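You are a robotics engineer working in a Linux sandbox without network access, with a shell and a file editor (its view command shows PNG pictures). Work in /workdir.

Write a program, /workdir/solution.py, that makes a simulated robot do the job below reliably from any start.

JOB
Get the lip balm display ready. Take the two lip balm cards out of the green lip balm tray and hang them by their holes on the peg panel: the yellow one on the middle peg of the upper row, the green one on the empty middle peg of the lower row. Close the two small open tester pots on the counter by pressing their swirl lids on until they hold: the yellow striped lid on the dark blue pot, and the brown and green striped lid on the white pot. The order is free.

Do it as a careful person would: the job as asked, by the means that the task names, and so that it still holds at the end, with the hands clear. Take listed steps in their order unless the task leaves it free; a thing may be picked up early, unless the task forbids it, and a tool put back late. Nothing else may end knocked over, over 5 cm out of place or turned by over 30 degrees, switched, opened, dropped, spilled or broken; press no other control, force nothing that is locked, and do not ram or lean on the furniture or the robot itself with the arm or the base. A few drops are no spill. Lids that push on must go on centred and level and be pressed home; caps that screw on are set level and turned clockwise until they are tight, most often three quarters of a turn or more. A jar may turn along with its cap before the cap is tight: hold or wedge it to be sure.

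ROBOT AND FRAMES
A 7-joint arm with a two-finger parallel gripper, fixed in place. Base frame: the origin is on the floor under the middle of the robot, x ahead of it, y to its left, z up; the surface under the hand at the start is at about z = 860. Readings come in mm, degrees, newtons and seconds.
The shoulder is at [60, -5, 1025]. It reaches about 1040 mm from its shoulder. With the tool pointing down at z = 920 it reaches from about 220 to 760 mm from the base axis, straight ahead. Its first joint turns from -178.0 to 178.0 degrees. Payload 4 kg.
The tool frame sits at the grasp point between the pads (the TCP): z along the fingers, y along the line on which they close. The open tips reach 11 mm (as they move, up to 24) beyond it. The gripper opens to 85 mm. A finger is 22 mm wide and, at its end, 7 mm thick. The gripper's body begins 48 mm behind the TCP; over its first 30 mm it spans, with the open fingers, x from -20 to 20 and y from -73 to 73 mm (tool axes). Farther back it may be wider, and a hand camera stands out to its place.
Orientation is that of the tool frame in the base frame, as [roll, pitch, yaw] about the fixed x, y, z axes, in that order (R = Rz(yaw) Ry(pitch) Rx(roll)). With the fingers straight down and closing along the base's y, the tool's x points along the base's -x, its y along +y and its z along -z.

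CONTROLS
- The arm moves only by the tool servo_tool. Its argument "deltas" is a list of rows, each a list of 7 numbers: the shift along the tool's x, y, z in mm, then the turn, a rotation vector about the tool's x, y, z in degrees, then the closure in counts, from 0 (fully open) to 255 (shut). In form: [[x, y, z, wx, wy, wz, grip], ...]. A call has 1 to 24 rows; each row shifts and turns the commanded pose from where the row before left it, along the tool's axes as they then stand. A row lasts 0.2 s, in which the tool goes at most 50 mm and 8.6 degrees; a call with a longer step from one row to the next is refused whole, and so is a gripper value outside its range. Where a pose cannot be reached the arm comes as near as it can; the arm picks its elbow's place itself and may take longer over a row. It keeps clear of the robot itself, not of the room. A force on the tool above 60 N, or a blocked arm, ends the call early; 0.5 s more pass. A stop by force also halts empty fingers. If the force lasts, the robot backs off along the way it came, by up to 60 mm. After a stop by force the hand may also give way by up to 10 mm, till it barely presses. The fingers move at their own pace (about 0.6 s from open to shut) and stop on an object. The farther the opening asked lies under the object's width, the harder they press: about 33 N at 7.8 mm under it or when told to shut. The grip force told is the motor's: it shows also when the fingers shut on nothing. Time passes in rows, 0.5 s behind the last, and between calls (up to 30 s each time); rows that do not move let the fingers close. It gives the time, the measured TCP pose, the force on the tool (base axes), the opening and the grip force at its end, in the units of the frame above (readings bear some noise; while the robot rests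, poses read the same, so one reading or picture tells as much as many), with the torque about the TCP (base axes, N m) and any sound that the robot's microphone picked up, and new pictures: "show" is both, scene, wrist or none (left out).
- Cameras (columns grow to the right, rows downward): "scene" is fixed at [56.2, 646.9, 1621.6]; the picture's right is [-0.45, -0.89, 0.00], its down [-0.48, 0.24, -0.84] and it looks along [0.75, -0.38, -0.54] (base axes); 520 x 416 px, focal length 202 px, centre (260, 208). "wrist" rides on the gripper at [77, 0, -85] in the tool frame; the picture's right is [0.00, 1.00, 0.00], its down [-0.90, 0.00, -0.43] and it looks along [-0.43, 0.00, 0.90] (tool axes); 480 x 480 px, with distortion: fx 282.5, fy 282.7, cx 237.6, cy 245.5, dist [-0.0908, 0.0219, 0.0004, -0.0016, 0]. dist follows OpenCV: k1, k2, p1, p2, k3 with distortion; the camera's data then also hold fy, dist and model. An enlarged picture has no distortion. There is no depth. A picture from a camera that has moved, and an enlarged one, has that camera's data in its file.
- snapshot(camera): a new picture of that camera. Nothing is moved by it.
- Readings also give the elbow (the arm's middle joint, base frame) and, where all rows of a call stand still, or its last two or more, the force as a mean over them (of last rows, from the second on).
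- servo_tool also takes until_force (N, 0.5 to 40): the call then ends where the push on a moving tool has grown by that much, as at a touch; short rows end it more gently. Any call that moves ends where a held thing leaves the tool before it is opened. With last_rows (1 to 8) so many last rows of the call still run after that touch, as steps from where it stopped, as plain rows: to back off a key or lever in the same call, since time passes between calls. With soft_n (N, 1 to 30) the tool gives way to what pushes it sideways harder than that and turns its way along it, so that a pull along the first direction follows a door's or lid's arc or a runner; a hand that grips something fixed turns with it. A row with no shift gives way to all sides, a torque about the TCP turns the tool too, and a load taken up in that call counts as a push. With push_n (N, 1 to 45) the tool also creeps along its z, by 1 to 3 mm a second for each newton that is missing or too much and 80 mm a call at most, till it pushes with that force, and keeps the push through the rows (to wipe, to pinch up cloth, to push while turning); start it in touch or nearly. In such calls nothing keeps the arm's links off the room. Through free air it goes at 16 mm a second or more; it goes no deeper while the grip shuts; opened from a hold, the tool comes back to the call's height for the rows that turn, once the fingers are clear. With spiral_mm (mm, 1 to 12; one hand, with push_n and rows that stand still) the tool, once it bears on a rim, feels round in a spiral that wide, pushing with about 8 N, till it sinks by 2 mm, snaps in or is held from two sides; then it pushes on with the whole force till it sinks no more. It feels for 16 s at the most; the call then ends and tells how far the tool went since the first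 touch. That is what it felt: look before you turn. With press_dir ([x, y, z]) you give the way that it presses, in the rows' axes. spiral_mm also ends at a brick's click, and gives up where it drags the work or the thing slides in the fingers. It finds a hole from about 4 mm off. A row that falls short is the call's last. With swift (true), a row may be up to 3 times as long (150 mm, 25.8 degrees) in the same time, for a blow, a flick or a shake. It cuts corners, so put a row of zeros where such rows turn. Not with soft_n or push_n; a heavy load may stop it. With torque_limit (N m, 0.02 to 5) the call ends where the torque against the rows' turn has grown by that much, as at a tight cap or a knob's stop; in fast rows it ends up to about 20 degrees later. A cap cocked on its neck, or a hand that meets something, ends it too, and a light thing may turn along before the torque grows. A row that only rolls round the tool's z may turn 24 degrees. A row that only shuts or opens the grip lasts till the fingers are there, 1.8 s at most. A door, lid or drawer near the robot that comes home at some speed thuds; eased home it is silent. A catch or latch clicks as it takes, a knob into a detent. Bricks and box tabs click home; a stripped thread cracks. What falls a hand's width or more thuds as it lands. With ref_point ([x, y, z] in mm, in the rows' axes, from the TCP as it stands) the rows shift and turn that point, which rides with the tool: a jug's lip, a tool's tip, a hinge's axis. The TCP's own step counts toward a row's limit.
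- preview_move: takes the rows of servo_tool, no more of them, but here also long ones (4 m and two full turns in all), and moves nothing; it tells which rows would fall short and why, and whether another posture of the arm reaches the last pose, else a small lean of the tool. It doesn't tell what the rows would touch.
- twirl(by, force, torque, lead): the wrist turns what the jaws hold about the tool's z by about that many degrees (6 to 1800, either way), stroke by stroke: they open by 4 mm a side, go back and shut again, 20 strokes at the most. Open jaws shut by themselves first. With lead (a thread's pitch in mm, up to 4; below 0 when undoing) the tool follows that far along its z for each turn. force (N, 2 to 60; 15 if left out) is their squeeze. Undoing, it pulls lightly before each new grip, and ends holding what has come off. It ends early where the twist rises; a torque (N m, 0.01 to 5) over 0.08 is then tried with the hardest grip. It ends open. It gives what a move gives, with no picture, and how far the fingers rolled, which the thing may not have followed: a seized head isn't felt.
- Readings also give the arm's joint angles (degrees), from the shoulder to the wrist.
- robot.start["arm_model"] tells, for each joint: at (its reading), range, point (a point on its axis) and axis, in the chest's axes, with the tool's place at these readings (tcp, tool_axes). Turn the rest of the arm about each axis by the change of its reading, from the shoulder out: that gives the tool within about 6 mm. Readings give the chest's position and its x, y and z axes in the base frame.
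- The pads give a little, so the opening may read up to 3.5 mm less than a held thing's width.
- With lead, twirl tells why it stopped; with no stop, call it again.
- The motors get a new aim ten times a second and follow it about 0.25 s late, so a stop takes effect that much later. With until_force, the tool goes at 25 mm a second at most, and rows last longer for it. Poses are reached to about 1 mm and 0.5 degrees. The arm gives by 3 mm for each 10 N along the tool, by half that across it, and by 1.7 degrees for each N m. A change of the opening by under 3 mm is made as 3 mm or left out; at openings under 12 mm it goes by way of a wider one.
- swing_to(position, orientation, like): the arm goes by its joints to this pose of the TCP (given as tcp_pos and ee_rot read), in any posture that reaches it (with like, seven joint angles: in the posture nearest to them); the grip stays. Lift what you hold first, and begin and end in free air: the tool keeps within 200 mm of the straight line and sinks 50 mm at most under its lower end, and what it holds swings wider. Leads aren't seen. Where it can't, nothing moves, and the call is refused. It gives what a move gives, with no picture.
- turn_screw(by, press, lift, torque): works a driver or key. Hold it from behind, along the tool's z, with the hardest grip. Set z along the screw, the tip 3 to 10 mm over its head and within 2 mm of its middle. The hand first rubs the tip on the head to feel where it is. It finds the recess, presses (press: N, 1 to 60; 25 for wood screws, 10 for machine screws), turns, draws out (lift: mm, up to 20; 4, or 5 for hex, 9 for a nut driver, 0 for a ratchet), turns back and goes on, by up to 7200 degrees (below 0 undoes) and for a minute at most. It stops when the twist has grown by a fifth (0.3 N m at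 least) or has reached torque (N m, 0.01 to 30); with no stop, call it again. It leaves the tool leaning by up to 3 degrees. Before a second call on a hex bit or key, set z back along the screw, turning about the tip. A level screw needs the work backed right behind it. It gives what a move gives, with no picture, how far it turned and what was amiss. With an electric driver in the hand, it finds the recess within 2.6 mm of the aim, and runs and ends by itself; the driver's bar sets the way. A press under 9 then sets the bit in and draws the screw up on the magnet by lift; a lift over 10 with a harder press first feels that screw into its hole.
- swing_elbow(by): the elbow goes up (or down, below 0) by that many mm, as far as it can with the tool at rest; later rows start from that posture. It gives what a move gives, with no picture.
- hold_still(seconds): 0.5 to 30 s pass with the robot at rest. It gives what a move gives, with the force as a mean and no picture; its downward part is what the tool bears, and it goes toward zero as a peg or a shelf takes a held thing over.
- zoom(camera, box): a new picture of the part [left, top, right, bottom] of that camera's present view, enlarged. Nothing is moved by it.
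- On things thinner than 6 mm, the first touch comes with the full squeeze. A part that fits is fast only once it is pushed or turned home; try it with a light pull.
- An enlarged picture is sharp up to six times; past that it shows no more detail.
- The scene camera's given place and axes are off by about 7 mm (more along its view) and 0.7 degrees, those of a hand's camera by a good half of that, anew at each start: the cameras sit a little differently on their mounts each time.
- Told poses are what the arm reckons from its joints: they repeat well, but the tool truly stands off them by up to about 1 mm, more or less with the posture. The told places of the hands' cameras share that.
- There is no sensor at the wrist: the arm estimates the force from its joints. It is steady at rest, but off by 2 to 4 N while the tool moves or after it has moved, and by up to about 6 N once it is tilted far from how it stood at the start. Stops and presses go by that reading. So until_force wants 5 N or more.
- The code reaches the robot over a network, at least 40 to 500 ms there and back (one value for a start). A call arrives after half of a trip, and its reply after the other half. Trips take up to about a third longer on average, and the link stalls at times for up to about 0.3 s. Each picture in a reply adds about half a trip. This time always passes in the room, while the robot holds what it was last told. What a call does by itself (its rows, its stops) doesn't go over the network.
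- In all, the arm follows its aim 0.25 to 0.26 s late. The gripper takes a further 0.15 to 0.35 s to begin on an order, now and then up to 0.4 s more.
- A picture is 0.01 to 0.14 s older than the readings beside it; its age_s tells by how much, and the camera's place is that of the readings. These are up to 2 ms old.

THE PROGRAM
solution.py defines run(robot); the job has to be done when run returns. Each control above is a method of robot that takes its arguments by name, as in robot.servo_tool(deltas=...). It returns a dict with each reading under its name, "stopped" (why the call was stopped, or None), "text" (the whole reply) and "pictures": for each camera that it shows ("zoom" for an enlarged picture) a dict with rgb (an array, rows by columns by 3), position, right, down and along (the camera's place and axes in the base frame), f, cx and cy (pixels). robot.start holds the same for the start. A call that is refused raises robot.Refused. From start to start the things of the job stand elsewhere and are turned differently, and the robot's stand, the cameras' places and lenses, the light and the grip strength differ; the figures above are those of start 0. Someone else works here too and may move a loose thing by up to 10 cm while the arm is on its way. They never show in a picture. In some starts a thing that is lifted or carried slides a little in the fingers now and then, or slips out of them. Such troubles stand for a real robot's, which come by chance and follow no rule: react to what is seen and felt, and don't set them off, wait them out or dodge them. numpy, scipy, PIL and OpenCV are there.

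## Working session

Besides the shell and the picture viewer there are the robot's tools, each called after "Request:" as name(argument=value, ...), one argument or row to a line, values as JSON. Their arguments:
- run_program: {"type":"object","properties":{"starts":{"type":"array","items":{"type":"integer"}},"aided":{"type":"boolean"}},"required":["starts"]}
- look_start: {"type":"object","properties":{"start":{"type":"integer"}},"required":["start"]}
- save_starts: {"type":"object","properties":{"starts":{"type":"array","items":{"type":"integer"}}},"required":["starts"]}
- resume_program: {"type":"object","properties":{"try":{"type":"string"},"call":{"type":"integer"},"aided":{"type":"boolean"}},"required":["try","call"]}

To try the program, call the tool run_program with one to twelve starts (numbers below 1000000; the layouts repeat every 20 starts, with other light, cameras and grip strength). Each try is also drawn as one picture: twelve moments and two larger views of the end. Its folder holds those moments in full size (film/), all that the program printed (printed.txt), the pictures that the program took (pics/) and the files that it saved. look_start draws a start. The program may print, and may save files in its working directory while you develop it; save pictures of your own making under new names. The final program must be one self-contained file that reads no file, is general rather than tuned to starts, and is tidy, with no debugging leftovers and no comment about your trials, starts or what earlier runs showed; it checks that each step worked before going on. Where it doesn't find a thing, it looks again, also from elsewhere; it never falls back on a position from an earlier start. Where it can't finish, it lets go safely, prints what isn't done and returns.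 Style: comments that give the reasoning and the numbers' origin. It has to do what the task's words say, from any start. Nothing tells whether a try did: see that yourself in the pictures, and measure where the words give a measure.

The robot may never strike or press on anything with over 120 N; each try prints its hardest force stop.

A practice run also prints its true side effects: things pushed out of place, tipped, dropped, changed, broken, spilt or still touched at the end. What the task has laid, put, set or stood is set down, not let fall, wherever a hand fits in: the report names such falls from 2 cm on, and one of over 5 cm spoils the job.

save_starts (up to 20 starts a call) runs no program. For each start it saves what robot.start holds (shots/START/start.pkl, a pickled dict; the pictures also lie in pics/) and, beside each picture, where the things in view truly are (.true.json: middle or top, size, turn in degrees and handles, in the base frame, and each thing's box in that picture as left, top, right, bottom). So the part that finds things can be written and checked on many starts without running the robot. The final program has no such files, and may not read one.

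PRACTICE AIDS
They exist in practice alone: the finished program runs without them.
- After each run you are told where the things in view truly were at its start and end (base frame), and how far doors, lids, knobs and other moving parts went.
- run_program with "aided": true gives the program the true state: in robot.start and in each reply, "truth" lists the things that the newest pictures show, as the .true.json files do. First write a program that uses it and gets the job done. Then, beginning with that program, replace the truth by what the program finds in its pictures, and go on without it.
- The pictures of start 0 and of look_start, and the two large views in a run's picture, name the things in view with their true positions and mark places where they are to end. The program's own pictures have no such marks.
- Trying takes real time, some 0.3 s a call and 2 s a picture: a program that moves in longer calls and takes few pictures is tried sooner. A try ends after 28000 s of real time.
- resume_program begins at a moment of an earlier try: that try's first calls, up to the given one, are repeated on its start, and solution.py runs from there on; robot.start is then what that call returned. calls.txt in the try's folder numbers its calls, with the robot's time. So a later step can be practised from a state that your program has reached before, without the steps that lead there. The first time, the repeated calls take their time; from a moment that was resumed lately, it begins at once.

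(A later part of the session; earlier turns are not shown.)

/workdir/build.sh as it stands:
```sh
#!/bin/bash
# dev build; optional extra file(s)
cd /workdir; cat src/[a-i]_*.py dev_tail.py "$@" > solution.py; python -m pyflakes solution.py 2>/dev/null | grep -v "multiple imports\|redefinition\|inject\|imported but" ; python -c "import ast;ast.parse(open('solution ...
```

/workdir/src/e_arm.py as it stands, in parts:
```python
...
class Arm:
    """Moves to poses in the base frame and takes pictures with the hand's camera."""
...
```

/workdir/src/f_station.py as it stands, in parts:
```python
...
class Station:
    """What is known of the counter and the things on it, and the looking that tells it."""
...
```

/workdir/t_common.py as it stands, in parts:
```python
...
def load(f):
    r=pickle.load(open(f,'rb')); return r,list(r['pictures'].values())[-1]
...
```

Request:
run_program(
  starts=[274,278,263,260,261,262,264,265,266,267],
)

```text
start 274: the program ran to its end; ended at 265 s after 154 calls; force stops 0; side effects: none; picture: runs/082_start274/film.png
truly, at the start (base frame, mm): lemon lip balm middle [660.0, 337.0, 880.0], turned -89.0 degrees; upper middle peg top [918.0, 160.0, 1360.0], turned -90.0 degrees; mint lip balm middle [660.0, 235.0, 880.0], turned -89.0 degrees; lower middle peg top [895.0, 160.0, 1180.0], turned -90.0 degrees; lemon lip balm tester middle [301.0, 263.0, 866.0], turned 142.0 degrees; mint lip balm tester middle [379.0, 111.0, 866.0], turned -123.0 degrees; price checker switch middle [506.0, -112.0, 899.0], turned to 12.0 degrees (shut -12.0, open 12.0); void key middle [506.0, -190.0, 898.0], slid to -0.0 (shut 0.0, open 3.0); clear key middle [506.0, -250.0, 898.0], slid to -0.0 (shut 0.0, open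 3.0); mint swirl lid middle [360.0, 0.0, 873.0], turned -90.0 degrees; lip balm tray middle [660.0, 230.0, 890.0], turned -90.0 degrees
truly, at the end (base frame, mm): lemon lip balm middle [884.0, 160.0, 1307.0], turned -91.0 degrees; upper middle peg top [918.0, 160.0, 1360.0], turned -90.0 degrees; mint lip balm middle [879.0, 159.0, 1127.0], turned -91.0 degrees; lower middle peg top [895.0, 160.0, 1180.0], turned -90.0 degrees; lemon lip balm tester middle [302.0, 264.0, 866.0], turned 142.0 degrees; mint lip balm tester middle [379.0, 111.0, 866.0], turned -123.0 degrees; price checker switch middle [506.0, -112.0, 899.0], turned to 12.0 degrees (shut -12.0, open 12.0); mint swirl lid middle [379.0, 111.0, 883.0], turned -71.0 degrees; void key middle [506.0, -190.0, 898.0], slid to -0.0 (shut 0.0, open 3.0); clear key middle [506.0, -250.0, 898.0], slid to -0.0 (shut 0.0, open 3.0); lemon swirl lid middle [302.0, 264.0, 883.0], turned -94.0 degrees
truly, parts that move: price checker switch turns from -12 (shut) to 12 (open) degrees: 12 at the start, 12 to 12 on the way, 12 at the end; void key slides from 0 (shut) to 3 (open) mm: -0 at the start, -0 to -0 on the way, -0 at the end; clear key slides from 0 (shut) to 3 (open) mm: -0 at the start, -0 to -0 on the way, -0 at the end; print key slides from 0 (shut) to 3 (open) mm: -0 at the start, -0 to -0 on the way, -0 at the end
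Done: hang the yellow card.
Done: hang the green card.
Done: close the dark blue pot.
Done: close the white pot.

start 278: the program ran to its end; ended at 21 s after 10 calls; force stops 0; side effects: none; picture: runs/082_start278/film.png
truly, at the start (base frame, mm): lemon lip balm middle [649.0, 387.0, 880.0], turned -89.0 degrees; upper middle peg top [918.0, 210.0, 1360.0], turned -90.0 degrees; mint lip balm middle [649.0, 285.0, 880.0], turned -89.0 degrees; lower middle peg top [895.0, 210.0, 1180.0], turned -90.0 degrees; lemon lip balm tester middle [466.0, 361.0, 866.0], turned 179.0 degrees; mint lip balm tester middle [426.0, 95.0, 866.0], turned 44.0 degrees; price checker switch middle [506.0, -62.0, 899.0], turned to 12.0 degrees (shut -12.0, open 12.0); mint swirl lid middle [360.0, 50.0, 873.0], turned -90.0 degrees; void key middle [506.0, -140.0, 898.0], slid to -0.0 (shut 0.0, open 3.0); clear key middle [506.0, -200.0, 898.0], slid to -0.0 (shut 0.0, open 3.0)
truly, at the end (base frame, mm): lemon lip balm middle [649.0, 387.0, 880.0], turned -89.0 degrees; upper middle peg top [918.0, 210.0, 1360.0], turned -90.0 degrees; mint lip balm middle [649.0, 285.0, 880.0], turned -89.0 degrees; lower middle peg top [895.0, 210.0, 1180.0], turned -90.0 degrees; lemon lip balm tester middle [466.0, 361.0, 866.0], turned 179.0 degrees; mint lip balm tester middle [426.0, 95.0, 866.0], turned 44.0 degrees
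truly, parts that move: price checker switch turns from -12 (shut) to 12 (open) degrees: 12 at the start, 12 to 12 on the way, 12 at the end; void key slides from 0 (shut) to 3 (open) mm: -0 at the start, -0 to -0 on the way, -0 at the end; clear key slides from 0 (shut) to 3 (open) mm: -0 at the start, -0 to -0 on the way, -0 at the end; print key slides from 0 (shut) to 3 (open) mm: -0 at the start, -0 to -0 on the way, -0 at the end
Nothing is done: the arm did not get through (out of reach).

start 263: the program ran to its end; ended at 231 s after 153 calls; force stops 0; side effects: none; picture: runs/082_start263/film.png
truly, at the start (base frame, mm): lemon lip balm middle [648.0, 337.0, 880.0], turned -89.0 degrees; upper middle peg top [918.0, 160.0, 1360.0], turned -90.0 degrees; mint lip balm middle [648.0, 235.0, 880.0], turned -89.0 degrees; lower middle peg top [895.0, 160.0, 1180.0], turned -90.0 degrees; lemon lip balm tester middle [304.0, 339.0, 866.0], turned -153.0 degrees; mint lip balm tester middle [333.0, 162.0, 866.0], turned 135.0 degrees; price checker switch middle [506.0, -112.0, 899.0], turned to 12.0 degrees (shut -12.0, open 12.0); void key middle [506.0, -190.0, 898.0], slid to -0.0 (shut 0.0, open 3.0); clear key middle [506.0, -250.0, 898.0], slid to -0.0 (shut 0.0, open 3.0); mint swirl lid middle [360.0, 0.0, 873.0], turned -90.0 degrees; lip balm tray middle [648.0, 230.0, 890.0], turned -90.0 degrees; label printer lid middle [698.0, -450.0, 950.0], turned to -0.0 degrees (shut 0.0, open 110.0)
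truly, at the end (base frame, mm): lemon lip balm middle [882.0, 160.0, 1307.0], turned -90.0 degrees; upper middle peg top [918.0, 160.0, 1360.0], turned -90.0 degrees; mint lip balm middle [882.0, 160.0, 1127.0], turned -90.0 degrees; lower middle peg top [895.0, 160.0, 1180.0], turned -90.0 degrees; lemon lip balm tester middle [305.0, 340.0, 866.0], turned -153.0 degrees; mint lip balm tester middle [333.0, 164.0, 866.0], turned 135.0 degrees; price checker switch middle [506.0, -112.0, 899.0], turned to 12.0 degrees (shut -12.0, open 12.0); void key middle [506.0, -190.0, 898.0], slid to -0.0 (shut 0.0, open 3.0); mint swirl lid middle [333.0, 164.0, 883.0], turned -60.0 degrees; clear key middle [506.0, -250.0, 898.0], slid to -0.0 (shut 0.0, open 3.0); lip balm tray middle [648.0, 230.0, 890.0], turned -90.0 degrees
truly, parts that move: price checker switch turns from -12 (shut) to 12 (open) degrees: 12 at the start, 12 to 12 on the way, 12 at the end; void key slides from 0 (shut) to 3 (open) mm: -0 at the start, -0 to -0 on the way, -0 at the end; clear key slides from 0 (shut) to 3 (open) mm: -0 at the start, -0 to -0 on the way, -0 at the end; label printer lid turns from 0 (shut) to 110 (open) degrees: -0 at the start, -0 to -0 on the way, -0 at the end; print key slides from 0 (shut) to 3 (open) mm: -0 at the start, -0 to -0 on the way, -0 at the end; top stock chest drawer slides from 0 (shut) to 615 (open) mm: 0 at the start, 0 to 0 on the way, 0 at the end; second stock chest drawer slides from 0 (shut) to 615 (open) mm: 0 at the start, 0 to 0 on the way, 0 at the end; left counter cupboard door turns from 0 (shut) to 108 (open) degrees: 0 at the start, 0 to 0 on the way, 0 at the end
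Done: hang the yellow card.
Done: hang the green card.
Done: close the dark blue pot.
Done: close the white pot.

start 260: the program ran to its end; ended at 276 s after 185 calls; force stops 0; side effects: none; picture: runs/082_start260/film.png
truly, at the start (base frame, mm): lemon lip balm middle [490.0, 385.0, 880.0], turned -89.0 degrees; upper middle peg top [868.0, 160.0, 1360.0], turned -90.0 degrees; mint lip balm middle [490.0, 283.0, 880.0], turned -89.0 degrees; lower middle peg top [845.0, 160.0, 1180.0], turned -90.0 degrees; lemon lip balm tester middle [348.0, 312.0, 866.0], turned -24.0 degrees; mint lip balm tester middle [265.0, 88.0, 866.0], turned -31.0 degrees; price checker switch middle [456.0, -112.0, 899.0], turned to 12.0 degrees (shut -12.0, open 12.0); void key middle [456.0, -190.0, 898.0], slid to -0.0 (shut 0.0, open 3.0); clear key middle [456.0, -250.0, 898.0], slid to -0.0 (shut 0.0, open 3.0); mint swirl lid middle [310.0, 0.0, 873.0], turned -90.0 degrees; returns bin middle [720.0, 108.0, 902.0], turned -90.0 degrees; mint lip balm middle [864.0, -60.0, 1307.0], turned -90.0 degrees; label printer lid middle [648.0, -450.0, 950.0], turned to -0.0 degrees (shut 0.0, open 110.0); lip balm tray middle [490.0, 278.0, 890.0], turned -90.0 degrees
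truly, at the end (base frame, mm): lemon lip balm middle [832.0, 160.0, 1307.0], turned -90.0 degrees; upper middle peg top [868.0, 160.0, 1360.0], turned -90.0 degrees; mint lip balm middle [830.0, 160.0, 1127.0], turned -91.0 degrees; lower middle peg top [845.0, 160.0, 1180.0], turned -90.0 degrees; lemon lip balm tester middle [347.0, 310.0, 866.0], turned -24.0 degrees; mint lip balm tester middle [266.0, 88.0, 866.0], turned -31.0 degrees; price checker switch middle [456.0, -112.0, 899.0], turned to 12.0 degrees (shut -12.0, open 12.0); void key middle [456.0, -190.0, 898.0], slid to -0.0 (shut 0.0, open 3.0); mint swirl lid middle [266.0, 88.0, 883.0], turned -67.0 degrees; clear key middle [456.0, -250.0, 898.0], slid to -0.0 (shut 0.0, open 3.0); mint lip balm middle [864.0, -60.0, 1307.0], turned -90.0 degrees; returns bin middle [720.0, 108.0, 902.0], turned -90.0 degrees; lip balm tray middle [490.0, 278.0, 890.0], turned -90.0 degrees
truly, parts that move: price checker switch turns from -12 (shut) to 12 (open) degrees: 12 at the start, 12 to 12 on the way, 12 at the end; void key slides from 0 (shut) to 3 (open) mm: -0 at the start, -0 to -0 on the way, -0 at the end; clear key slides from 0 (shut) to 3 (open) mm: -0 at the start, -0 to -0 on the way, -0 at the end; label printer lid turns from 0 (shut) to 110 (open) degrees: -0 at the start, -0 to -0 on the way, -0 at the end; print key slides from 0 (shut) to 3 (open) mm: -0 at the start, -0 to -0 on the way, -0 at the end
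Done: hang the yellow card.
Done: hang the green card.
yellow lid: the pot was not where it had been seen
Done: close the dark blue pot.
Done: close the white pot.

start 261: the program ran to its end; ended at 222 s after 152 calls; force stops 0; side effects: none; picture: runs/082_start261/film.png
truly, at the start (base frame, mm): lemon lip balm middle [435.0, 337.0, 880.0], turned -89.0 degrees; upper middle peg top [868.0, 160.0, 1360.0], turned -90.0 degrees; mint lip balm middle [435.0, 235.0, 880.0], turned -89.0 degrees; lower middle peg top [845.0, 160.0, 1180.0], turned -90.0 degrees; lemon lip balm tester middle [301.0, 195.0, 866.0], turned -24.0 degrees; mint lip balm tester middle [259.0, 38.0, 866.0], turned -40.0 degrees; price checker switch middle [456.0, -112.0, 899.0], turned to 12.0 degrees (shut -12.0, open 12.0); mint swirl lid middle [310.0, 0.0, 873.0], turned -90.0 degrees; void key middle [456.0, -190.0, 898.0], slid to -0.0 (shut 0.0, open 3.0); clear key middle [456.0, -250.0, 898.0], slid to -0.0 (shut 0.0, open 3.0); lip balm tray middle [435.0, 230.0, 890.0], turned -90.0 degrees; returns bin middle [665.0, 60.0, 902.0], turned -90.0 degrees
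truly, at the end (base frame, mm): lemon lip balm middle [832.0, 160.0, 1307.0], turned -89.0 degrees; upper middle peg top [868.0, 160.0, 1360.0], turned -90.0 degrees; mint lip balm middle [837.0, 159.0, 1127.0], turned -88.0 degrees; lower middle peg top [845.0, 160.0, 1180.0], turned -90.0 degrees; lemon lip balm tester middle [301.0, 196.0, 866.0], turned -25.0 degrees; mint lip balm tester middle [260.0, 38.0, 866.0], turned -40.0 degrees; price checker switch middle [456.0, -112.0, 899.0], turned to 12.0 degrees (shut -12.0, open 12.0); void key middle [456.0, -190.0, 898.0], slid to -0.0 (shut 0.0, open 3.0); mint swirl lid middle [260.0, 38.0, 883.0], turned -94.0 degrees; returns bin middle [665.0, 60.0, 902.0], turned -90.0 degrees; clear key middle [456.0, -250.0, 898.0], slid to -0.0 (shut 0.0, open 3.0); lip balm tray middle [435.0, 230.0, 890.0], turned -90.0 degrees; lemon swirl lid middle [301.0, 196.0, 883.0], turned -64.0 degrees; mint lip balm middle [864.0, -60.0, 1307.0], turned -90.0 degrees
truly, parts that move: price checker switch turns from -12 (shut) to 12 (open) degrees: 12 at the start, 12 to 12 on the way, 12 at the end; void key slides from 0 (shut) to 3 (open) mm: -0 at the start, -0 to -0 on the way, -0 at the end; clear key slides from 0 (shut) to 3 (open) mm: -0 at the start, -0 to -0 on the way, -0 at the end; label printer lid turns from 0 (shut) to 110 (open) degrees: -0 at the start, -0 to -0 on the way, -0 at the end; print key slides from 0 (shut) to 3 (open) mm: -0 at the start, -0 to -0 on the way, -0 at the end
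Done: hang the yellow card.
Done: hang the green card.
Done: close the dark blue pot.
Done: close the white pot.

start 262: the program ran to its end; ended at 4 s after 3 calls; force stops 0; side effects: none; picture: runs/082_start262/film.png
truly, at the start (base frame, mm): lemon lip balm middle [635.0, -158.0, 880.0], turned -134.0 degrees; upper middle peg top [727.0, -501.0, 1360.0], turned -135.0 degrees; mint lip balm middle [563.0, -231.0, 880.0], turned -134.0 degrees; lower middle peg top [711.0, -484.0, 1180.0], turned -135.0 degrees; lemon lip balm tester middle [343.0, -37.0, 866.0], turned -135.0 degrees; mint lip balm tester middle [404.0, -175.0, 866.0], turned 22.0 degrees; lemon swirl lid middle [488.0, 49.0, 873.0], turned -135.0 degrees; mint swirl lid middle [219.0, -219.0, 873.0], turned -135.0 degrees; lip balm tray middle [559.0, -234.0, 890.0], turned -135.0 degrees
truly, at the end (base frame, mm): lemon lip balm middle [635.0, -158.0, 880.0], turned -134.0 degrees; upper middle peg top [727.0, -501.0, 1360.0], turned -135.0 degrees; mint lip balm middle [563.0, -231.0, 880.0], turned -134.0 degrees; lower middle peg top [711.0, -484.0, 1180.0], turned -135.0 degrees; lemon lip balm tester middle [343.0, -37.0, 866.0], turned -135.0 degrees; mint lip balm tester middle [404.0, -175.0, 866.0], turned 22.0 degrees; lemon swirl lid middle [488.0, 49.0, 873.0], turned -135.0 degrees; mint swirl lid middle [219.0, -219.0, 873.0], turned -135.0 degrees; lip balm tray middle [559.0, -234.0, 890.0], turned -135.0 degrees
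Nothing is done: the arm did not get through (out of reach).

start 264: the program ran to its end; ended at 241 s after 153 calls; force stops 0; side effects: none; picture: runs/082_start264/film.png
truly, at the start (base frame, mm): lemon lip balm middle [563.0, 287.0, 880.0], turned -89.0 degrees; upper middle peg top [868.0, 110.0, 1360.0], turned -90.0 degrees; mint lip balm middle [563.0, 185.0, 880.0], turned -89.0 degrees; lower middle peg top [845.0, 110.0, 1180.0], turned -90.0 degrees; lemon lip balm tester middle [401.0, 203.0, 866.0], turned 87.0 degrees; mint lip balm tester middle [350.0, 135.0, 866.0], turned 81.0 degrees; price checker switch middle [456.0, -162.0, 899.0], turned to 12.0 degrees (shut -12.0, open 12.0); void key middle [456.0, -240.0, 898.0], slid to -0.0 (shut 0.0, open 3.0); clear key middle [456.0, -300.0, 898.0], slid to -0.0 (shut 0.0, open 3.0); mint swirl lid middle [310.0, -50.0, 873.0], turned -90.0 degrees; lip balm tray middle [563.0, 180.0, 890.0], turned -90.0 degrees; returns bin middle [793.0, 10.0, 902.0], turned -90.0 degrees; mint lip balm middle [864.0, -110.0, 1307.0], turned -90.0 degrees
truly, at the end (base frame, mm): lemon lip balm middle [830.0, 111.0, 1307.0], turned -90.0 degrees; upper middle peg top [868.0, 110.0, 1360.0], turned -90.0 degrees; mint lip balm middle [824.0, 110.0, 1127.0], turned -90.0 degrees; lower middle peg top [845.0, 110.0, 1180.0], turned -90.0 degrees; lemon lip balm tester middle [401.0, 203.0, 866.0], turned 88.0 degrees; mint lip balm tester middle [350.0, 136.0, 866.0], turned 81.0 degrees; price checker switch middle [456.0, -162.0, 899.0], turned to 12.0 degrees (shut -12.0, open 12.0); mint swirl lid middle [350.0, 136.0, 883.0], turned -54.0 degrees; lemon swirl lid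 middle [401.0, 203.0, 883.0], turned -109.0 degrees; void key middle [456.0, -240.0, 898.0], slid to -0.0 (shut 0.0, open 3.0); lip balm tray middle [563.0, 180.0, 890.0], turned -90.0 degrees; clear key middle [456.0, -300.0, 898.0], slid to -0.0 (shut 0.0, open 3.0); mint lip balm middle [864.0, -110.0, 1307.0], turned -90.0 degrees
truly, parts that move: price checker switch turns from -12 (shut) to 12 (open) degrees: 12 at the start, 12 to 12 on the way, 12 at the end; void key slides from 0 (shut) to 3 (open) mm: -0 at the start, -0 to -0 on the way, -0 at the end; clear key slides from 0 (shut) to 3 (open) mm: -0 at the start, -0 to -0 on the way, -0 at the end
Done: hang the yellow card.
Done: hang the green card.
Done: close the dark blue pot.
Done: close the white pot.

start 265: the program ran to its end; ended at 440 s after 236 calls; force stops 0; side effects: none; picture: runs/082_start265/film.png
truly, at the start (base frame, mm): lemon lip balm middle [543.0, 387.0, 880.0], turned -89.0 degrees; upper middle peg top [868.0, 210.0, 1360.0], turned -90.0 degrees; mint lip balm middle [543.0, 285.0, 880.0], turned -89.0 degrees; lower middle peg top [845.0, 210.0, 1180.0], turned -90.0 degrees; lemon lip balm tester middle [326.0, 279.0, 866.0], turned 46.0 degrees; mint lip balm tester middle [191.0, 231.0, 866.0], turned -145.0 degrees; price checker switch middle [456.0, -62.0, 899.0], turned to 12.0 degrees (shut -12.0, open 12.0); void key middle [456.0, -140.0, 898.0], slid to -0.0 (shut 0.0, open 3.0); mint swirl lid middle [310.0, 50.0, 873.0], turned -90.0 degrees; clear key middle [456.0, -200.0, 898.0], slid to -0.0 (shut 0.0, open 3.0); lip balm tray middle [543.0, 280.0, 890.0], turned -90.0 degrees
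truly, at the end (base frame, mm): lemon lip balm middle [832.0, 210.0, 1307.0], turned -90.0 degrees; upper middle peg top [868.0, 210.0, 1360.0], turned -90.0 degrees; mint lip balm middle [830.0, 210.0, 1127.0], turned -90.0 degrees; lower middle peg top [845.0, 210.0, 1180.0], turned -90.0 degrees; lemon lip balm tester middle [326.0, 279.0, 866.0], turned 46.0 degrees; mint lip balm tester middle [191.0, 232.0, 866.0], turned -146.0 degrees; price checker switch middle [456.0, -62.0, 899.0], turned to 12.0 degrees (shut -12.0, open 12.0); void key middle [456.0, -140.0, 898.0], slid to -0.0 (shut 0.0, open 3.0); clear key middle [456.0, -200.0, 898.0], slid to -0.0 (shut 0.0, open 3.0); mint lip balm middle [864.0, -10.0, 1307.0], turned -90.0 degrees; lemon swirl lid middle [326.0, 279.0, 883.0], turned -93.0 degrees; lip balm tray middle [534.0, 297.0, 890.0], turned -90.0 degrees
truly, parts that move: price checker switch turns from -12 (shut) to 12 (open) degrees: 12 at the start, 12 to 12 on the way, 12 at the end; void key slides from 0 (shut) to 3 (open) mm: -0 at the start, -0 to -0 on the way, -0 at the end; clear key slides from 0 (shut) to 3 (open) mm: -0 at the start, -0 to -0 on the way, -0 at the end; label printer lid turns from 0 (shut) to 110 (open) degrees: -0 at the start, -0 to -0 on the way, -0 at the end; print key slides from 0 (shut) to 3 (open) mm: -0 at the start, -0 to -0 on the way, -0 at the end
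Done: hang the yellow card.
green card: it slipped out of the fingers
green card: it was not where it had been seen
Done: hang the green card.
Done: close the dark blue pot.
Done: close the white pot.

start 266: the program ran to its end; ended at 285 s after 150 calls; force stops 0; side effects: none; picture: runs/082_start266/film.png
truly, at the start (base frame, mm): lemon lip balm middle [504.0, 337.0, 880.0], turned -89.0 degrees; upper middle peg top [918.0, 160.0, 1360.0], turned -90.0 degrees; mint lip balm middle [504.0, 235.0, 880.0], turned -89.0 degrees; lower middle peg top [895.0, 160.0, 1180.0], turned -90.0 degrees; lemon lip balm tester middle [239.0, 363.0, 866.0], turned 146.0 degrees; mint lip balm tester middle [395.0, 139.0, 866.0], turned 71.0 degrees; mint swirl lid middle [360.0, 0.0, 873.0], turned -90.0 degrees; price checker switch middle [506.0, -112.0, 899.0], turned to 12.0 degrees (shut -12.0, open 12.0); void key middle [506.0, -190.0, 898.0], slid to -0.0 (shut 0.0, open 3.0); clear key middle [506.0, -250.0, 898.0], slid to -0.0 (shut 0.0, open 3.0); lip balm tray middle [504.0, 230.0, 890.0], turned -90.0 degrees
truly, at the end (base frame, mm): lemon lip balm middle [889.0, 160.0, 1307.0], turned -85.0 degrees; upper middle peg top [918.0, 160.0, 1360.0], turned -90.0 degrees; mint lip balm middle [881.0, 160.0, 1127.0], turned -89.0 degrees; lower middle peg top [895.0, 160.0, 1180.0], turned -90.0 degrees; mint lip balm tester middle [395.0, 141.0, 866.0], turned 71.0 degrees; price checker switch middle [506.0, -112.0, 899.0], turned to 12.0 degrees (shut -12.0, open 12.0); mint swirl lid middle [395.0, 141.0, 883.0], turned -82.0 degrees; void key middle [506.0, -190.0, 898.0], slid to -0.0 (shut 0.0, open 3.0); clear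 key middle [506.0, -250.0, 898.0], slid to -0.0 (shut 0.0, open 3.0); lip balm tray middle [504.0, 230.0, 890.0], turned -90.0 degrees; returns bin middle [734.0, 60.0, 902.0], turned -90.0 degrees
truly, parts that move: price checker switch turns from -12 (shut) to 12 (open) degrees: 12 at the start, 12 to 12 on the way, 12 at the end; void key slides from 0 (shut) to 3 (open) mm: -0 at the start, -0 to -0 on the way, -0 at the end; clear key slides from 0 (shut) to 3 (open) mm: -0 at the start, -0 to -0 on the way, -0 at the end; print key slides from 0 (shut) to 3 (open) mm: -0 at the start, -0 to -0 on the way, -0 at the end; second stock chest drawer slides from 0 (shut) to 615 (open) mm: 0 at the start, 0 to 0 on the way, 0 at the end; third stock chest drawer slides from 0 (shut) to 615 (open) mm: 0 at the start, 0 to 0 on the way, 0 at the end
Done: hang the yellow card.
Done: hang the green card.
Done: close the dark blue pot.
Done: close the white pot.

start 267: the program ran to its end; ended at 294 s after 155 calls; force stops 0; side effects: none; picture: runs/082_start267/film.png
truly, at the start (base frame, mm): lemon lip balm middle [573.0, 337.0, 880.0], turned -89.0 degrees; upper middle peg top [868.0, 160.0, 1360.0], turned -90.0 degrees; mint lip balm middle [573.0, 235.0, 880.0], turned -89.0 degrees; lower middle peg top [845.0, 160.0, 1180.0], turned -90.0 degrees; lemon lip balm tester middle [335.0, 327.0, 866.0], turned 34.0 degrees; mint lip balm tester middle [335.0, 117.0, 866.0], turned 71.0 degrees; price checker switch middle [456.0, -112.0, 899.0], turned to 12.0 degrees (shut -12.0, open 12.0); void key middle [456.0, -190.0, 898.0], slid to -0.0 (shut 0.0, open 3.0); clear key middle [456.0, -250.0, 898.0], slid to -0.0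 (shut 0.0, open 3.0); mint swirl lid middle [310.0, 0.0, 873.0], turned -90.0 degrees; mint lip balm middle [864.0, -60.0, 1307.0], turned -90.0 degrees; lip balm tray middle [573.0, 230.0, 890.0], turned -90.0 degrees; returns bin middle [803.0, 60.0, 902.0], turned -90.0 degrees; label printer lid middle [648.0, -450.0, 950.0], turned to -0.0 degrees (shut 0.0, open 110.0); label printer middle [610.0, -450.0, 895.0], turned -90.0 degrees
truly, at the end (base frame, mm): lemon lip balm middle [832.0, 160.0, 1307.0], turned -89.0 degrees; upper middle peg top [868.0, 160.0, 1360.0], turned -90.0 degrees; mint lip balm middle [832.0, 160.0, 1127.0], turned -89.0 degrees; lower middle peg top [845.0, 160.0, 1180.0], turned -90.0 degrees; lemon lip balm tester middle [335.0, 327.0, 866.0], turned 33.0 degrees; mint lip balm tester middle [336.0, 118.0, 866.0], turned 71.0 degrees; price checker switch middle [456.0, -112.0, 899.0], turned to 12.0 degrees (shut -12.0, open 12.0); void key middle [456.0, -190.0, 898.0], slid to -0.0 (shut 0.0, open 3.0); mint swirl lid middle [336.0, 118.0, 883.0], turned -67.0 degrees; clear key middle [456.0, -250.0, 898.0], slid to -0.0 (shut 0.0, open 3.0); lip balm tray middle [573.0, 230.0, 890.0], turned -90.0 degrees; mint lip balm middle [864.0, -60.0, 1307.0], turned -90.0 degrees
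truly, parts that move: price checker switch turns from -12 (shut) to 12 (open) degrees: 12 at the start, 12 to 12 on the way, 12 at the end; void key slides from 0 (shut) to 3 (open) mm: -0 at the start, -0 to -0 on the way, -0 at the end; clear key slides from 0 (shut) to 3 (open) mm: -0 at the start, -0 to -0 on the way, -0 at the end; label printer lid turns from 0 (shut) to 110 (open) degrees: -0 at the start, -0 to -0 on the way, -0 at the end; print key slides from 0 (shut) to 3 (open) mm: -0 at the start, -0 to -0 on the way, -0 at the end
Done: hang the yellow card.
Done: hang the green card.
Done: close the dark blue pot.
Done: close the white pot.
```

```bash
cd /workdir && for r in 082_start262 082_start278; do echo $r; cat runs/$r/calls.txt; ls runs/$r runs/$r/pics; done; cat dev_tail.py; ls runs | tail -20
```

```text
082_start262
1 1.3 s servo_tool
2 3.9 s servo_tool
runs/082_start262:
calls.txt
film
film.png
pics
printed.txt
solution.py

runs/082_start262/pics:
000_scene.json
000_scene.png
000_wrist.json
000_wrist.png
082_start278
1 1.3 s servo_tool
2 8.9 s swing_to
3 9.0 s snapshot
4 11.7 s swing_to
5 11.8 s snapshot
6 14.6 s swing_to
7 14.7 s snapshot
8 18.3 s swing_to
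9 18.4 s snapshot
10 21.0 s servo_tool
runs/082_start278:
calls.txt
film
film.png
pics
printed.txt
solution.py

runs/082_start278/pics:
000_scene.json
000_scene.png
000_wrist.json
000_wrist.png
004_wrist.json
004_wrist.png
006_wrist.json
006_wrist.png
009_wrist.json
009_wrist.png
011_wrist.json
011_wrist.png


# ======== development harness (not part of the final program)
import sys, pickle, traceback, time
np.set_printoptions(precision=1, suppress=True, linewidth=200)
class Spy:
    def __init__(s, robot):
        s.r = robot; s.start = robot.start; s.Refused = robot.Refused; s.n = 0; s.arm = robot.start; s.T = {}; s.see(robot.start); s.hook = None
    def see(s, r):
        for t in r.get('truth', []):
            c = t.get('centre', t.get('top'))
            if t['name'].endswith('lip balm') and c[2] > 1000: continue
            s.T[t['name']] = t
    def __getattr__(s, name):
        def call(**k):
            if s.hook: k = s.hook(name, k) or k
            try: r = getattr(s.r, name)(**k)
            except s.Refused as e: print(' REFUSED', name, str(e)[:260]); raise
            s.n += 1; s.see(r)
            who = [f.name for f in traceback.extract_stack()[:-1] if f.name not in ('move', 'look', 'zoom', 'snapshot', 'grip', 'let_go', 'travel', 'swing', '<listcomp>', '<genexpr>')][-1]
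            if 'tcp_pos' in r:
                s.arm = r
                print(f"  {s.n} {who} {name[:5]} t{r['time_s']} p{r['tcp_pos']} r{r['ee_rot']} F{r['ft_force']} w{r['grip_width']} g{r['gripper_force']} q{np.round(r['joint angles']).astype(int).tolist()}", (r['stopped'] or '')[:70], 'HEARD ' + r['heard'] if r.get('heard') else '', 'SHORT' if 'short' in r['text'] else '')
            if r.get('pictures'):
                d = dict(r); d['arm'] = {k: s.arm[k] for k in ('tcp_pos', 'ee_rot', 'grip_width', 'joint angles')}
                pickle.dump(d, open('%03d_%s.pkl' % (s.n, who), 'wb')); print(f'  {s.n} {who} {name}')
            return r
        return call
_run = run
def run(robot):
    global SPY
    out = open('log.txt', 'w', buffering=1); sys.stdout = out; SPY = Spy(robot)
    if 'inject' in globals(): inject(SPY)
    try: _run(SPY)
    except Exception: traceback.print_exc(file=out)
    finally: sys.stdout = sys.__stdout__; out.close()
    print(''.join([l for l in open('log.txt') if not l.startswith(' ')][-4:])[-200:], 'calls', SPY.n, 't', SPY.arm['time_s'])
077_start254
077_start255
077_start256
077_start257
077_start258
077_start259
078_start254
079_start254
080_start254
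081_start254
082_start260
082_start261
082_start262
082_start263
082_start264
082_start265
082_start266
082_start267
082_start274
082_start278
```

View /workdir/runs/082_start262/film.png

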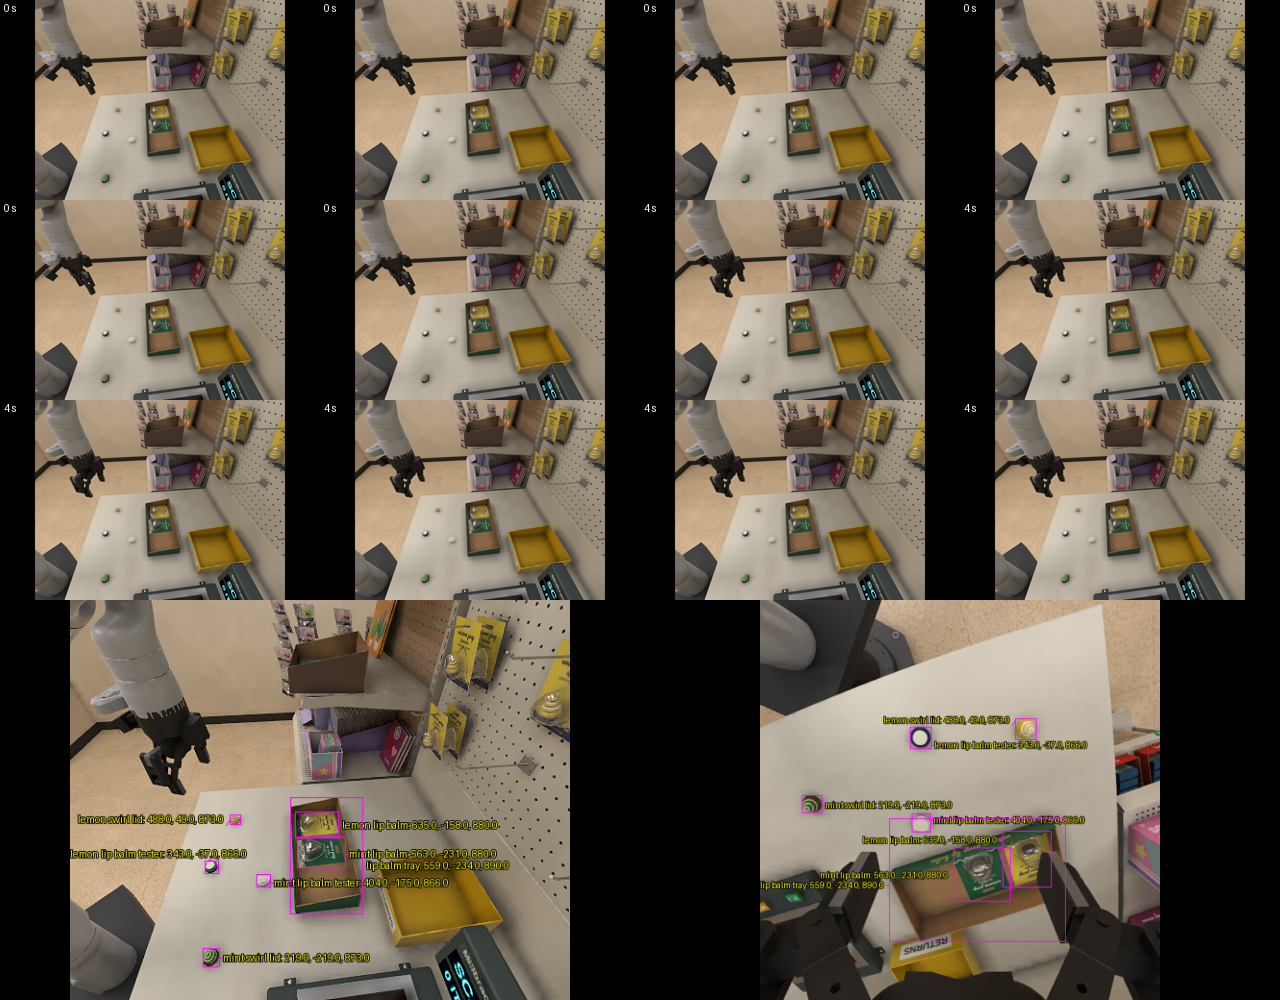

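```bash
cd /workdir && cat > x18.py <<'E'
def _run(robot):
    arm = Arm(robot)
    print('start', robot.start['tcp_pos'], robot.start['ee_rot'], robot.start['joint angles'])
    try:
        station = Station(arm)
    except Failed as f:
        print('FAILED', f); print(arm.reply['text'][:900])
E
./build.sh x18.py
```

```text
(no output)
```

Request:
run_program(
  starts=[262,278],
)

```text
start 262: the program ran to its end; ended at 4 s after 3 calls; force stops 0; side effects: none; picture: runs/083_start262/film.png
truly, at the start (base frame, mm): lemon lip balm middle [635.0, -158.0, 880.0], turned -134.0 degrees; upper middle peg top [727.0, -501.0, 1360.0], turned -135.0 degrees; mint lip balm middle [563.0, -231.0, 880.0], turned -134.0 degrees; lower middle peg top [711.0, -484.0, 1180.0], turned -135.0 degrees; lemon lip balm tester middle [343.0, -37.0, 866.0], turned -135.0 degrees; mint lip balm tester middle [404.0, -175.0, 866.0], turned 22.0 degrees; lemon swirl lid middle [488.0, 49.0, 873.0], turned -135.0 degrees; mint swirl lid middle [219.0, -219.0, 873.0], turned -135.0 degrees; lip balm tray middle [559.0, -234.0, 890.0], turned -135.0 degrees
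truly, at the end (base frame, mm): lemon lip balm middle [635.0, -158.0, 880.0], turned -134.0 degrees; upper middle peg top [727.0, -501.0, 1360.0], turned -135.0 degrees; mint lip balm middle [563.0, -231.0, 880.0], turned -134.0 degrees; lower middle peg top [711.0, -484.0, 1180.0], turned -135.0 degrees; lemon lip balm tester middle [343.0, -37.0, 866.0], turned -135.0 degrees; mint lip balm tester middle [404.0, -175.0, 866.0], turned 22.0 degrees; lemon swirl lid middle [488.0, 49.0, 873.0], turned -135.0 degrees; mint swirl lid middle [219.0, -219.0, 873.0], turned -135.0 degrees; lip balm tray middle [559.0, -234.0, 890.0], turned -135.0 degrees
oulder); short by 7.0 mm and 6.0 degrees)
joints allow a turn about the tool's z of: [0.0, -360.0]
chest position: [-0.1, -0.1, 1024.8]
chest axes: [[1.0, 0.0, 0.0], [0.0, 1.0, 0.0], [0.0, 0.0, 1.0]]
 calls 2 t 3.9

start 278: the program ran to its end; ended at 20 s after 10 calls; force stops 0; side effects: none; picture: runs/083_start278/film.png
truly, at the start (base frame, mm): lemon lip balm middle [649.0, 387.0, 880.0], turned -89.0 degrees; upper middle peg top [918.0, 210.0, 1360.0], turned -90.0 degrees; mint lip balm middle [649.0, 285.0, 880.0], turned -89.0 degrees; lower middle peg top [895.0, 210.0, 1180.0], turned -90.0 degrees; lemon lip balm tester middle [466.0, 361.0, 866.0], turned 179.0 degrees; mint lip balm tester middle [426.0, 95.0, 866.0], turned 44.0 degrees; price checker switch middle [506.0, -62.0, 899.0], turned to 12.0 degrees (shut -12.0, open 12.0); mint swirl lid middle [360.0, 50.0, 873.0], turned -90.0 degrees; void key middle [506.0, -140.0, 898.0], slid to -0.0 (shut 0.0, open 3.0); clear key middle [506.0, -200.0, 898.0], slid to -0.0 (shut 0.0, open 3.0)
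truly, at the end (base frame, mm): lemon lip balm middle [649.0, 387.0, 880.0], turned -89.0 degrees; upper middle peg top [918.0, 210.0, 1360.0], turned -90.0 degrees; mint lip balm middle [649.0, 285.0, 880.0], turned -89.0 degrees; lower middle peg top [895.0, 210.0, 1180.0], turned -90.0 degrees; lemon lip balm tester middle [466.0, 361.0, 866.0], turned 179.0 degrees; mint lip balm tester middle [426.0, 95.0, 866.0], turned 44.0 degrees
truly, parts that move: price checker switch turns from -12 (shut) to 12 (open) degrees: 12 at the start, 12 to 12 on the way, 12 at the end; void key slides from 0 (shut) to 3 (open) mm: -0 at the start, -0 to -0 on the way, -0 at the end; clear key slides from 0 (shut) to 3 (open) mm: -0 at the start, -0 to -0 on the way, -0 at the end; print key slides from 0 (shut) to 3 (open) mm: -0 at the start, -0 to -0 on the way, -0 at the end
ulder); short by 5.0 mm and 1.0 degrees)
joints allow a turn about the tool's z of: [150.0, -190.0]
chest position: [0.0, -0.1, 1024.8]
chest axes: [[1.0, 0.0, 0.0], [0.0, 1.0, 0.0], [0.0, 0.0, 1.0]]
 calls 10 t 20.3
```

```bash
cd /workdir && cat runs/083_start262/log.txt runs/083_start278/log.txt; grep -h "REFUSED" runs/*/log.txt | cut -c1-200 | sed 's/[0-9.]\+/N/g' | sort | uniq -c; python - <<'E'
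import glob,pickle,numpy as np
for f in sorted(glob.glob('shots/*/start.pkl'),key=lambda f:int(f.split('/')[1])):
    s=pickle.load(open(f,'rb')); print(f.split('/')[1],s['tcp_pos'],s['ee_rot'],s['joint angles'])
print([ (j['range']) for j in s['arm_model']['joints']] if isinstance(s['arm_model'],dict) and 'joints' in s['arm_model'] else s['arm_model'])
E
```

```text
start [373.0, 12.1, 1129.4] [179.9, 0.2, -180.0] [-118.2, -39.4, -61.1, 90.1, -35.8, 107.7, -128.7]
  1 __init__ servo t1.3 p[373.0, 12.1, 1129.4] r[179.9, 0.2, -180.0] F[0.0, 0.0, 0.0] w85.1 g0.0 q[-118, -39, -61, 90, -36, 108, -129]   
 REFUSED swing_to it found no way there; nothing moved
  2 __init__ servo t3.9 p[389.2, -51.3, 1154.9] r[175.0, -2.4, 116.8] F[-0.1, 1.6, 1.0] w85.1 g0.1 q[-139, -42, -58, 85, -44, 118, -176]   SHORT
FAILED the arm did not get through (out of reach)
time_s: 3.9
tcp_pos: [389.2, -51.3, 1154.9]
ee_rot: [175.0, -2.4, 116.8]
ft_force: [-0.1, 1.6, 1.0]
moment: [-0.32, 0.0, 0.02]
grip_width: 85.1
gripper_force: 0.1
joint angles: [-138.9, -41.7, -58.2, 84.7, -43.8, 117.6, -175.5]
elbow: [268.0, 192.9, 1335.1]
out of reach, approached as far as the arm can: row 10 (row 10: joint 6, 7 at its end (1 is at the shoulder); short by 7.0 mm and 6.0 degrees)
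joints allow a turn about the tool's z of: [0.0, -360.0]
chest position: [-0.1, -0.1, 1024.8]
chest axes: [[1.0, 0.0, 0.0], [0.0, 1.0, 0.0], [0.0, 0.0, 1.0]]
start [371.9, -40.4, 1129.4] [-180.0, 0.1, 180.0] [-118.6, -26.1, -72.9, 89.8, -25.1, 97.5, -136.0]
  1 __init__ servo t1.3 p[371.9, -40.3, 1129.4] r[-180.0, 0.1, 180.0] F[0.1, 0.0, 0.1] w85.1 g0.0 q[-119, -26, -73, 90, -25, 98, -136]   
  2 __init__ swing t8.9 p[376.0, -220.7, 1219.8] r[179.9, -21.9, -35.0] F[-2.8, 0.4, 1.5] w85.1 g0.0 q[-38, -5, -3, 84, 0, 80, 0]   
  3 __init__ snapshot
  4 __init__ swing t11.8 p[439.6, 67.1, 1219.6] r[-180.0, -21.9, 10.0] F[-0.2, 0.5, 0.3] w85.1 g0.0 q[7, -5, -3, 84, 0, 80, 1]   
  5 __init__ snapshot
  6 __init__ swing t14.6 p[280.8, 315.8, 1219.9] r[-179.9, -21.8, 55.0] F[-0.9, -0.1, -0.3] w85.1 g0.0 q[50, -5, -4, 83, -1, 80, 1]   
  7 __init__ snapshot
  8 find_panel swing t17.7 p[537.7, 148.8, 1600.0] r[179.8, -76.0, 17.5] F[-1.2, -1.0, -0.4] w85.1 g0.0 q[20, -2, 2, 45, 0, 61, 0]   
  9 find_panel snapshot
  10 find_panel servo t20.3 p[606.1, 216.5, 1587.3] r[-179.9, -72.5, -0.1] F[-0.6, -1.8, -1.8] w85.1 g0.1 q[41, 26, 1, 2, 37, 86, -18]   SHORT
FAILED the arm did not get through (out of reach)
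time_s: 20.3
tcp_pos: [606.1, 216.5, 1587.3]
ee_rot: [-179.9, -72.5, -0.1]
ft_force: [-0.6, -1.8, -1.8]
moment: [0.13, -0.34, 0.33]
grip_width: 85.1
gripper_force: 0.1
joint angles: [40.6, 25.8, 1.0, 2.2, 37.4, 85.7, -17.9]
elbow: [203.0, 115.0, 1403.1]
out of reach, approached as far as the arm can: row 5 (row 5: joint 4 at its end (1 is at the shoulder); short by 5.0 mm and 1.0 degrees)
joints allow a turn about the tool's z of: [150.0, -190.0]
chest position: [0.0, -0.1, 1024.8]
chest axes: [[1.0, 0.0, 0.0], [0.0, 1.0, 0.0], [0.0, 0.0, 1.0]]
      3  REFUSED swing_to it found no way there; nothing moved
      2 REFUSED it found no way there; nothing moved
0 [492.4, -80.5, 1129.5] [180.0, 0.0, -180.0] [0.3, 17.4, 16.3, 70.8, -4.8, 92.5, -164.9]
1 [370.8, -49.4, 1129.1] [-180.0, 0.1, 180.0] [97.1, -28.4, 69.9, 92.8, 26.8, 96.9, 153.8]
2 [373.2, 12.2, 1129.4] [180.0, 0.1, -180.0] [-118.2, -39.3, -61.2, 90.1, -35.8, 107.7, -128.8]
3 [489.4, -93.9, 1128.6] [180.0, -0.1, 179.9] [-1.6, 17.4, 16.1, 70.9, -4.8, 92.5, -163.2]
4 [487.0, -106.7, 1129.5] [180.0, 0.0, -180.0] [3.2, 17.9, 26.1, 71.0, -7.8, 92.8, -158.6]
5 [373.0, -24.8, 1129.6] [-180.0, 0.1, -180.0] [-117.2, -28.4, -70.9, 89.9, -27.1, 99.0, -135.9]
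6 [370.8, -51.5, 1129.8] [179.9, 0.1, -180.0] [97.0, -28.8, 69.6, 92.7, 27.1, 97.2, 153.8]
7 [490.8, -90.5, 1129.6] [-179.9, 0.0, -180.0] [-1.2, 17.4, 16.0, 70.7, -4.6, 92.5, -163.7]
8 [369.9, 43.3, 1129.4] [-180.0, 0.0, -180.0] [-55.0, 35.0, -110.3, 90.0, 33.3, 101.5, 128.2]
9 [371.0, -42.1, 1129.4] [-179.9, 0.0, 180.0] [-7.2, -0.1, 0.6, 91.3, 0.1, 88.8, -172.1]
10 [372.2, -41.4, 1129.4] [-179.9, 0.2, -179.9] [-7.2, 0.0, 0.6, 91.2, 0.0, 88.6, -172.1]
11 [371.2, -44.2, 1129.4] [180.0, 0.0, -180.0] [-119.0, -25.5, -73.5, 89.8, -24.6, 97.2, -136.1]
12 [372.7, 21.0, 1129.3] [-180.0, 0.0, 179.9] [128.5, -49.1, 53.8, 92.7, 42.1, 114.5, 113.8]
13 [486.6, -109.7, 1129.4] [-180.0, 0.0, 180.0] [2.9, 17.9, 26.2, 71.0, -7.8, 92.8, -158.2]
14 [491.1, -86.6, 1129.4] [180.0, 0.0, -180.0] [-0.6, 17.4, 16.1, 70.8, -4.7, 92.5, -164.2]
15 [370.2, -52.0, 1128.8] [-179.9, 0.0, -179.9] [97.1, -28.9, 69.6, 92.8, 27.2, 97.3, 153.7]
16 [492.3, -81.2, 1129.2] [-180.0, -0.1, 179.9] [0.1, 17.4, 16.3, 70.8, -4.8, 92.5, -164.8]
17 [486.2, -111.7, 1129.6] [180.0, 0.0, 180.0] [2.7, 17.9, 26.2, 70.9, -7.8, 92.8, -158.0]
18 [372.0, -40.3, 1129.6] [180.0, 0.1, -180.0] [-118.7, -26.1, -72.9, 89.8, -25.2, 97.6, -136.0]
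19 [488.2, -100.6, 1129.3] [-179.9, 0.0, -180.0] [3.7, 17.9, 25.5, 71.0, -7.5, 92.7, -159.6]
{'at': [3.73, 17.85, 25.53, 71.02, -7.53, 92.75, -159.6], 'range': [[-175.0, 175.0], [-126.0, 126.0], [-175.0, 175.0], [2.0, 145.0], [-175.0, 175.0], [-117.0, 117.0], [-175.0, 175.0]], 'point': [[60.0, 0.0, -128.4], [60.3, -5.4, 0.0], [125.1, -7.5, 200.3], [191.7, 2.6, 399.7], [389.1, -63.9, 408.8], [488.4, -100.6, 413.9], [488.4, -100.6, 246.4]], 'axis': [[0.0, 0.0, 1.0], [-0.065, 0.9979, 0.0], [-0.3059, -0.0199, -0.9519], [0.3507, 0.9271, -0.1321], [-0.9365, 0.3474, -0.0479], [0.3479, 0.9375, -0.0013], [0.0004, 0.0012, 1.0]], 'slides': [False, False, False, False, False, False, False], 'tcp': [488.3, -100.8, 104.4], 'tool_axes': [[-1.0, -0.0007, 0.0004], [-0.0007, 1.0, -0.0012], [-0.0004, -0.0012, -1.0]]}
```

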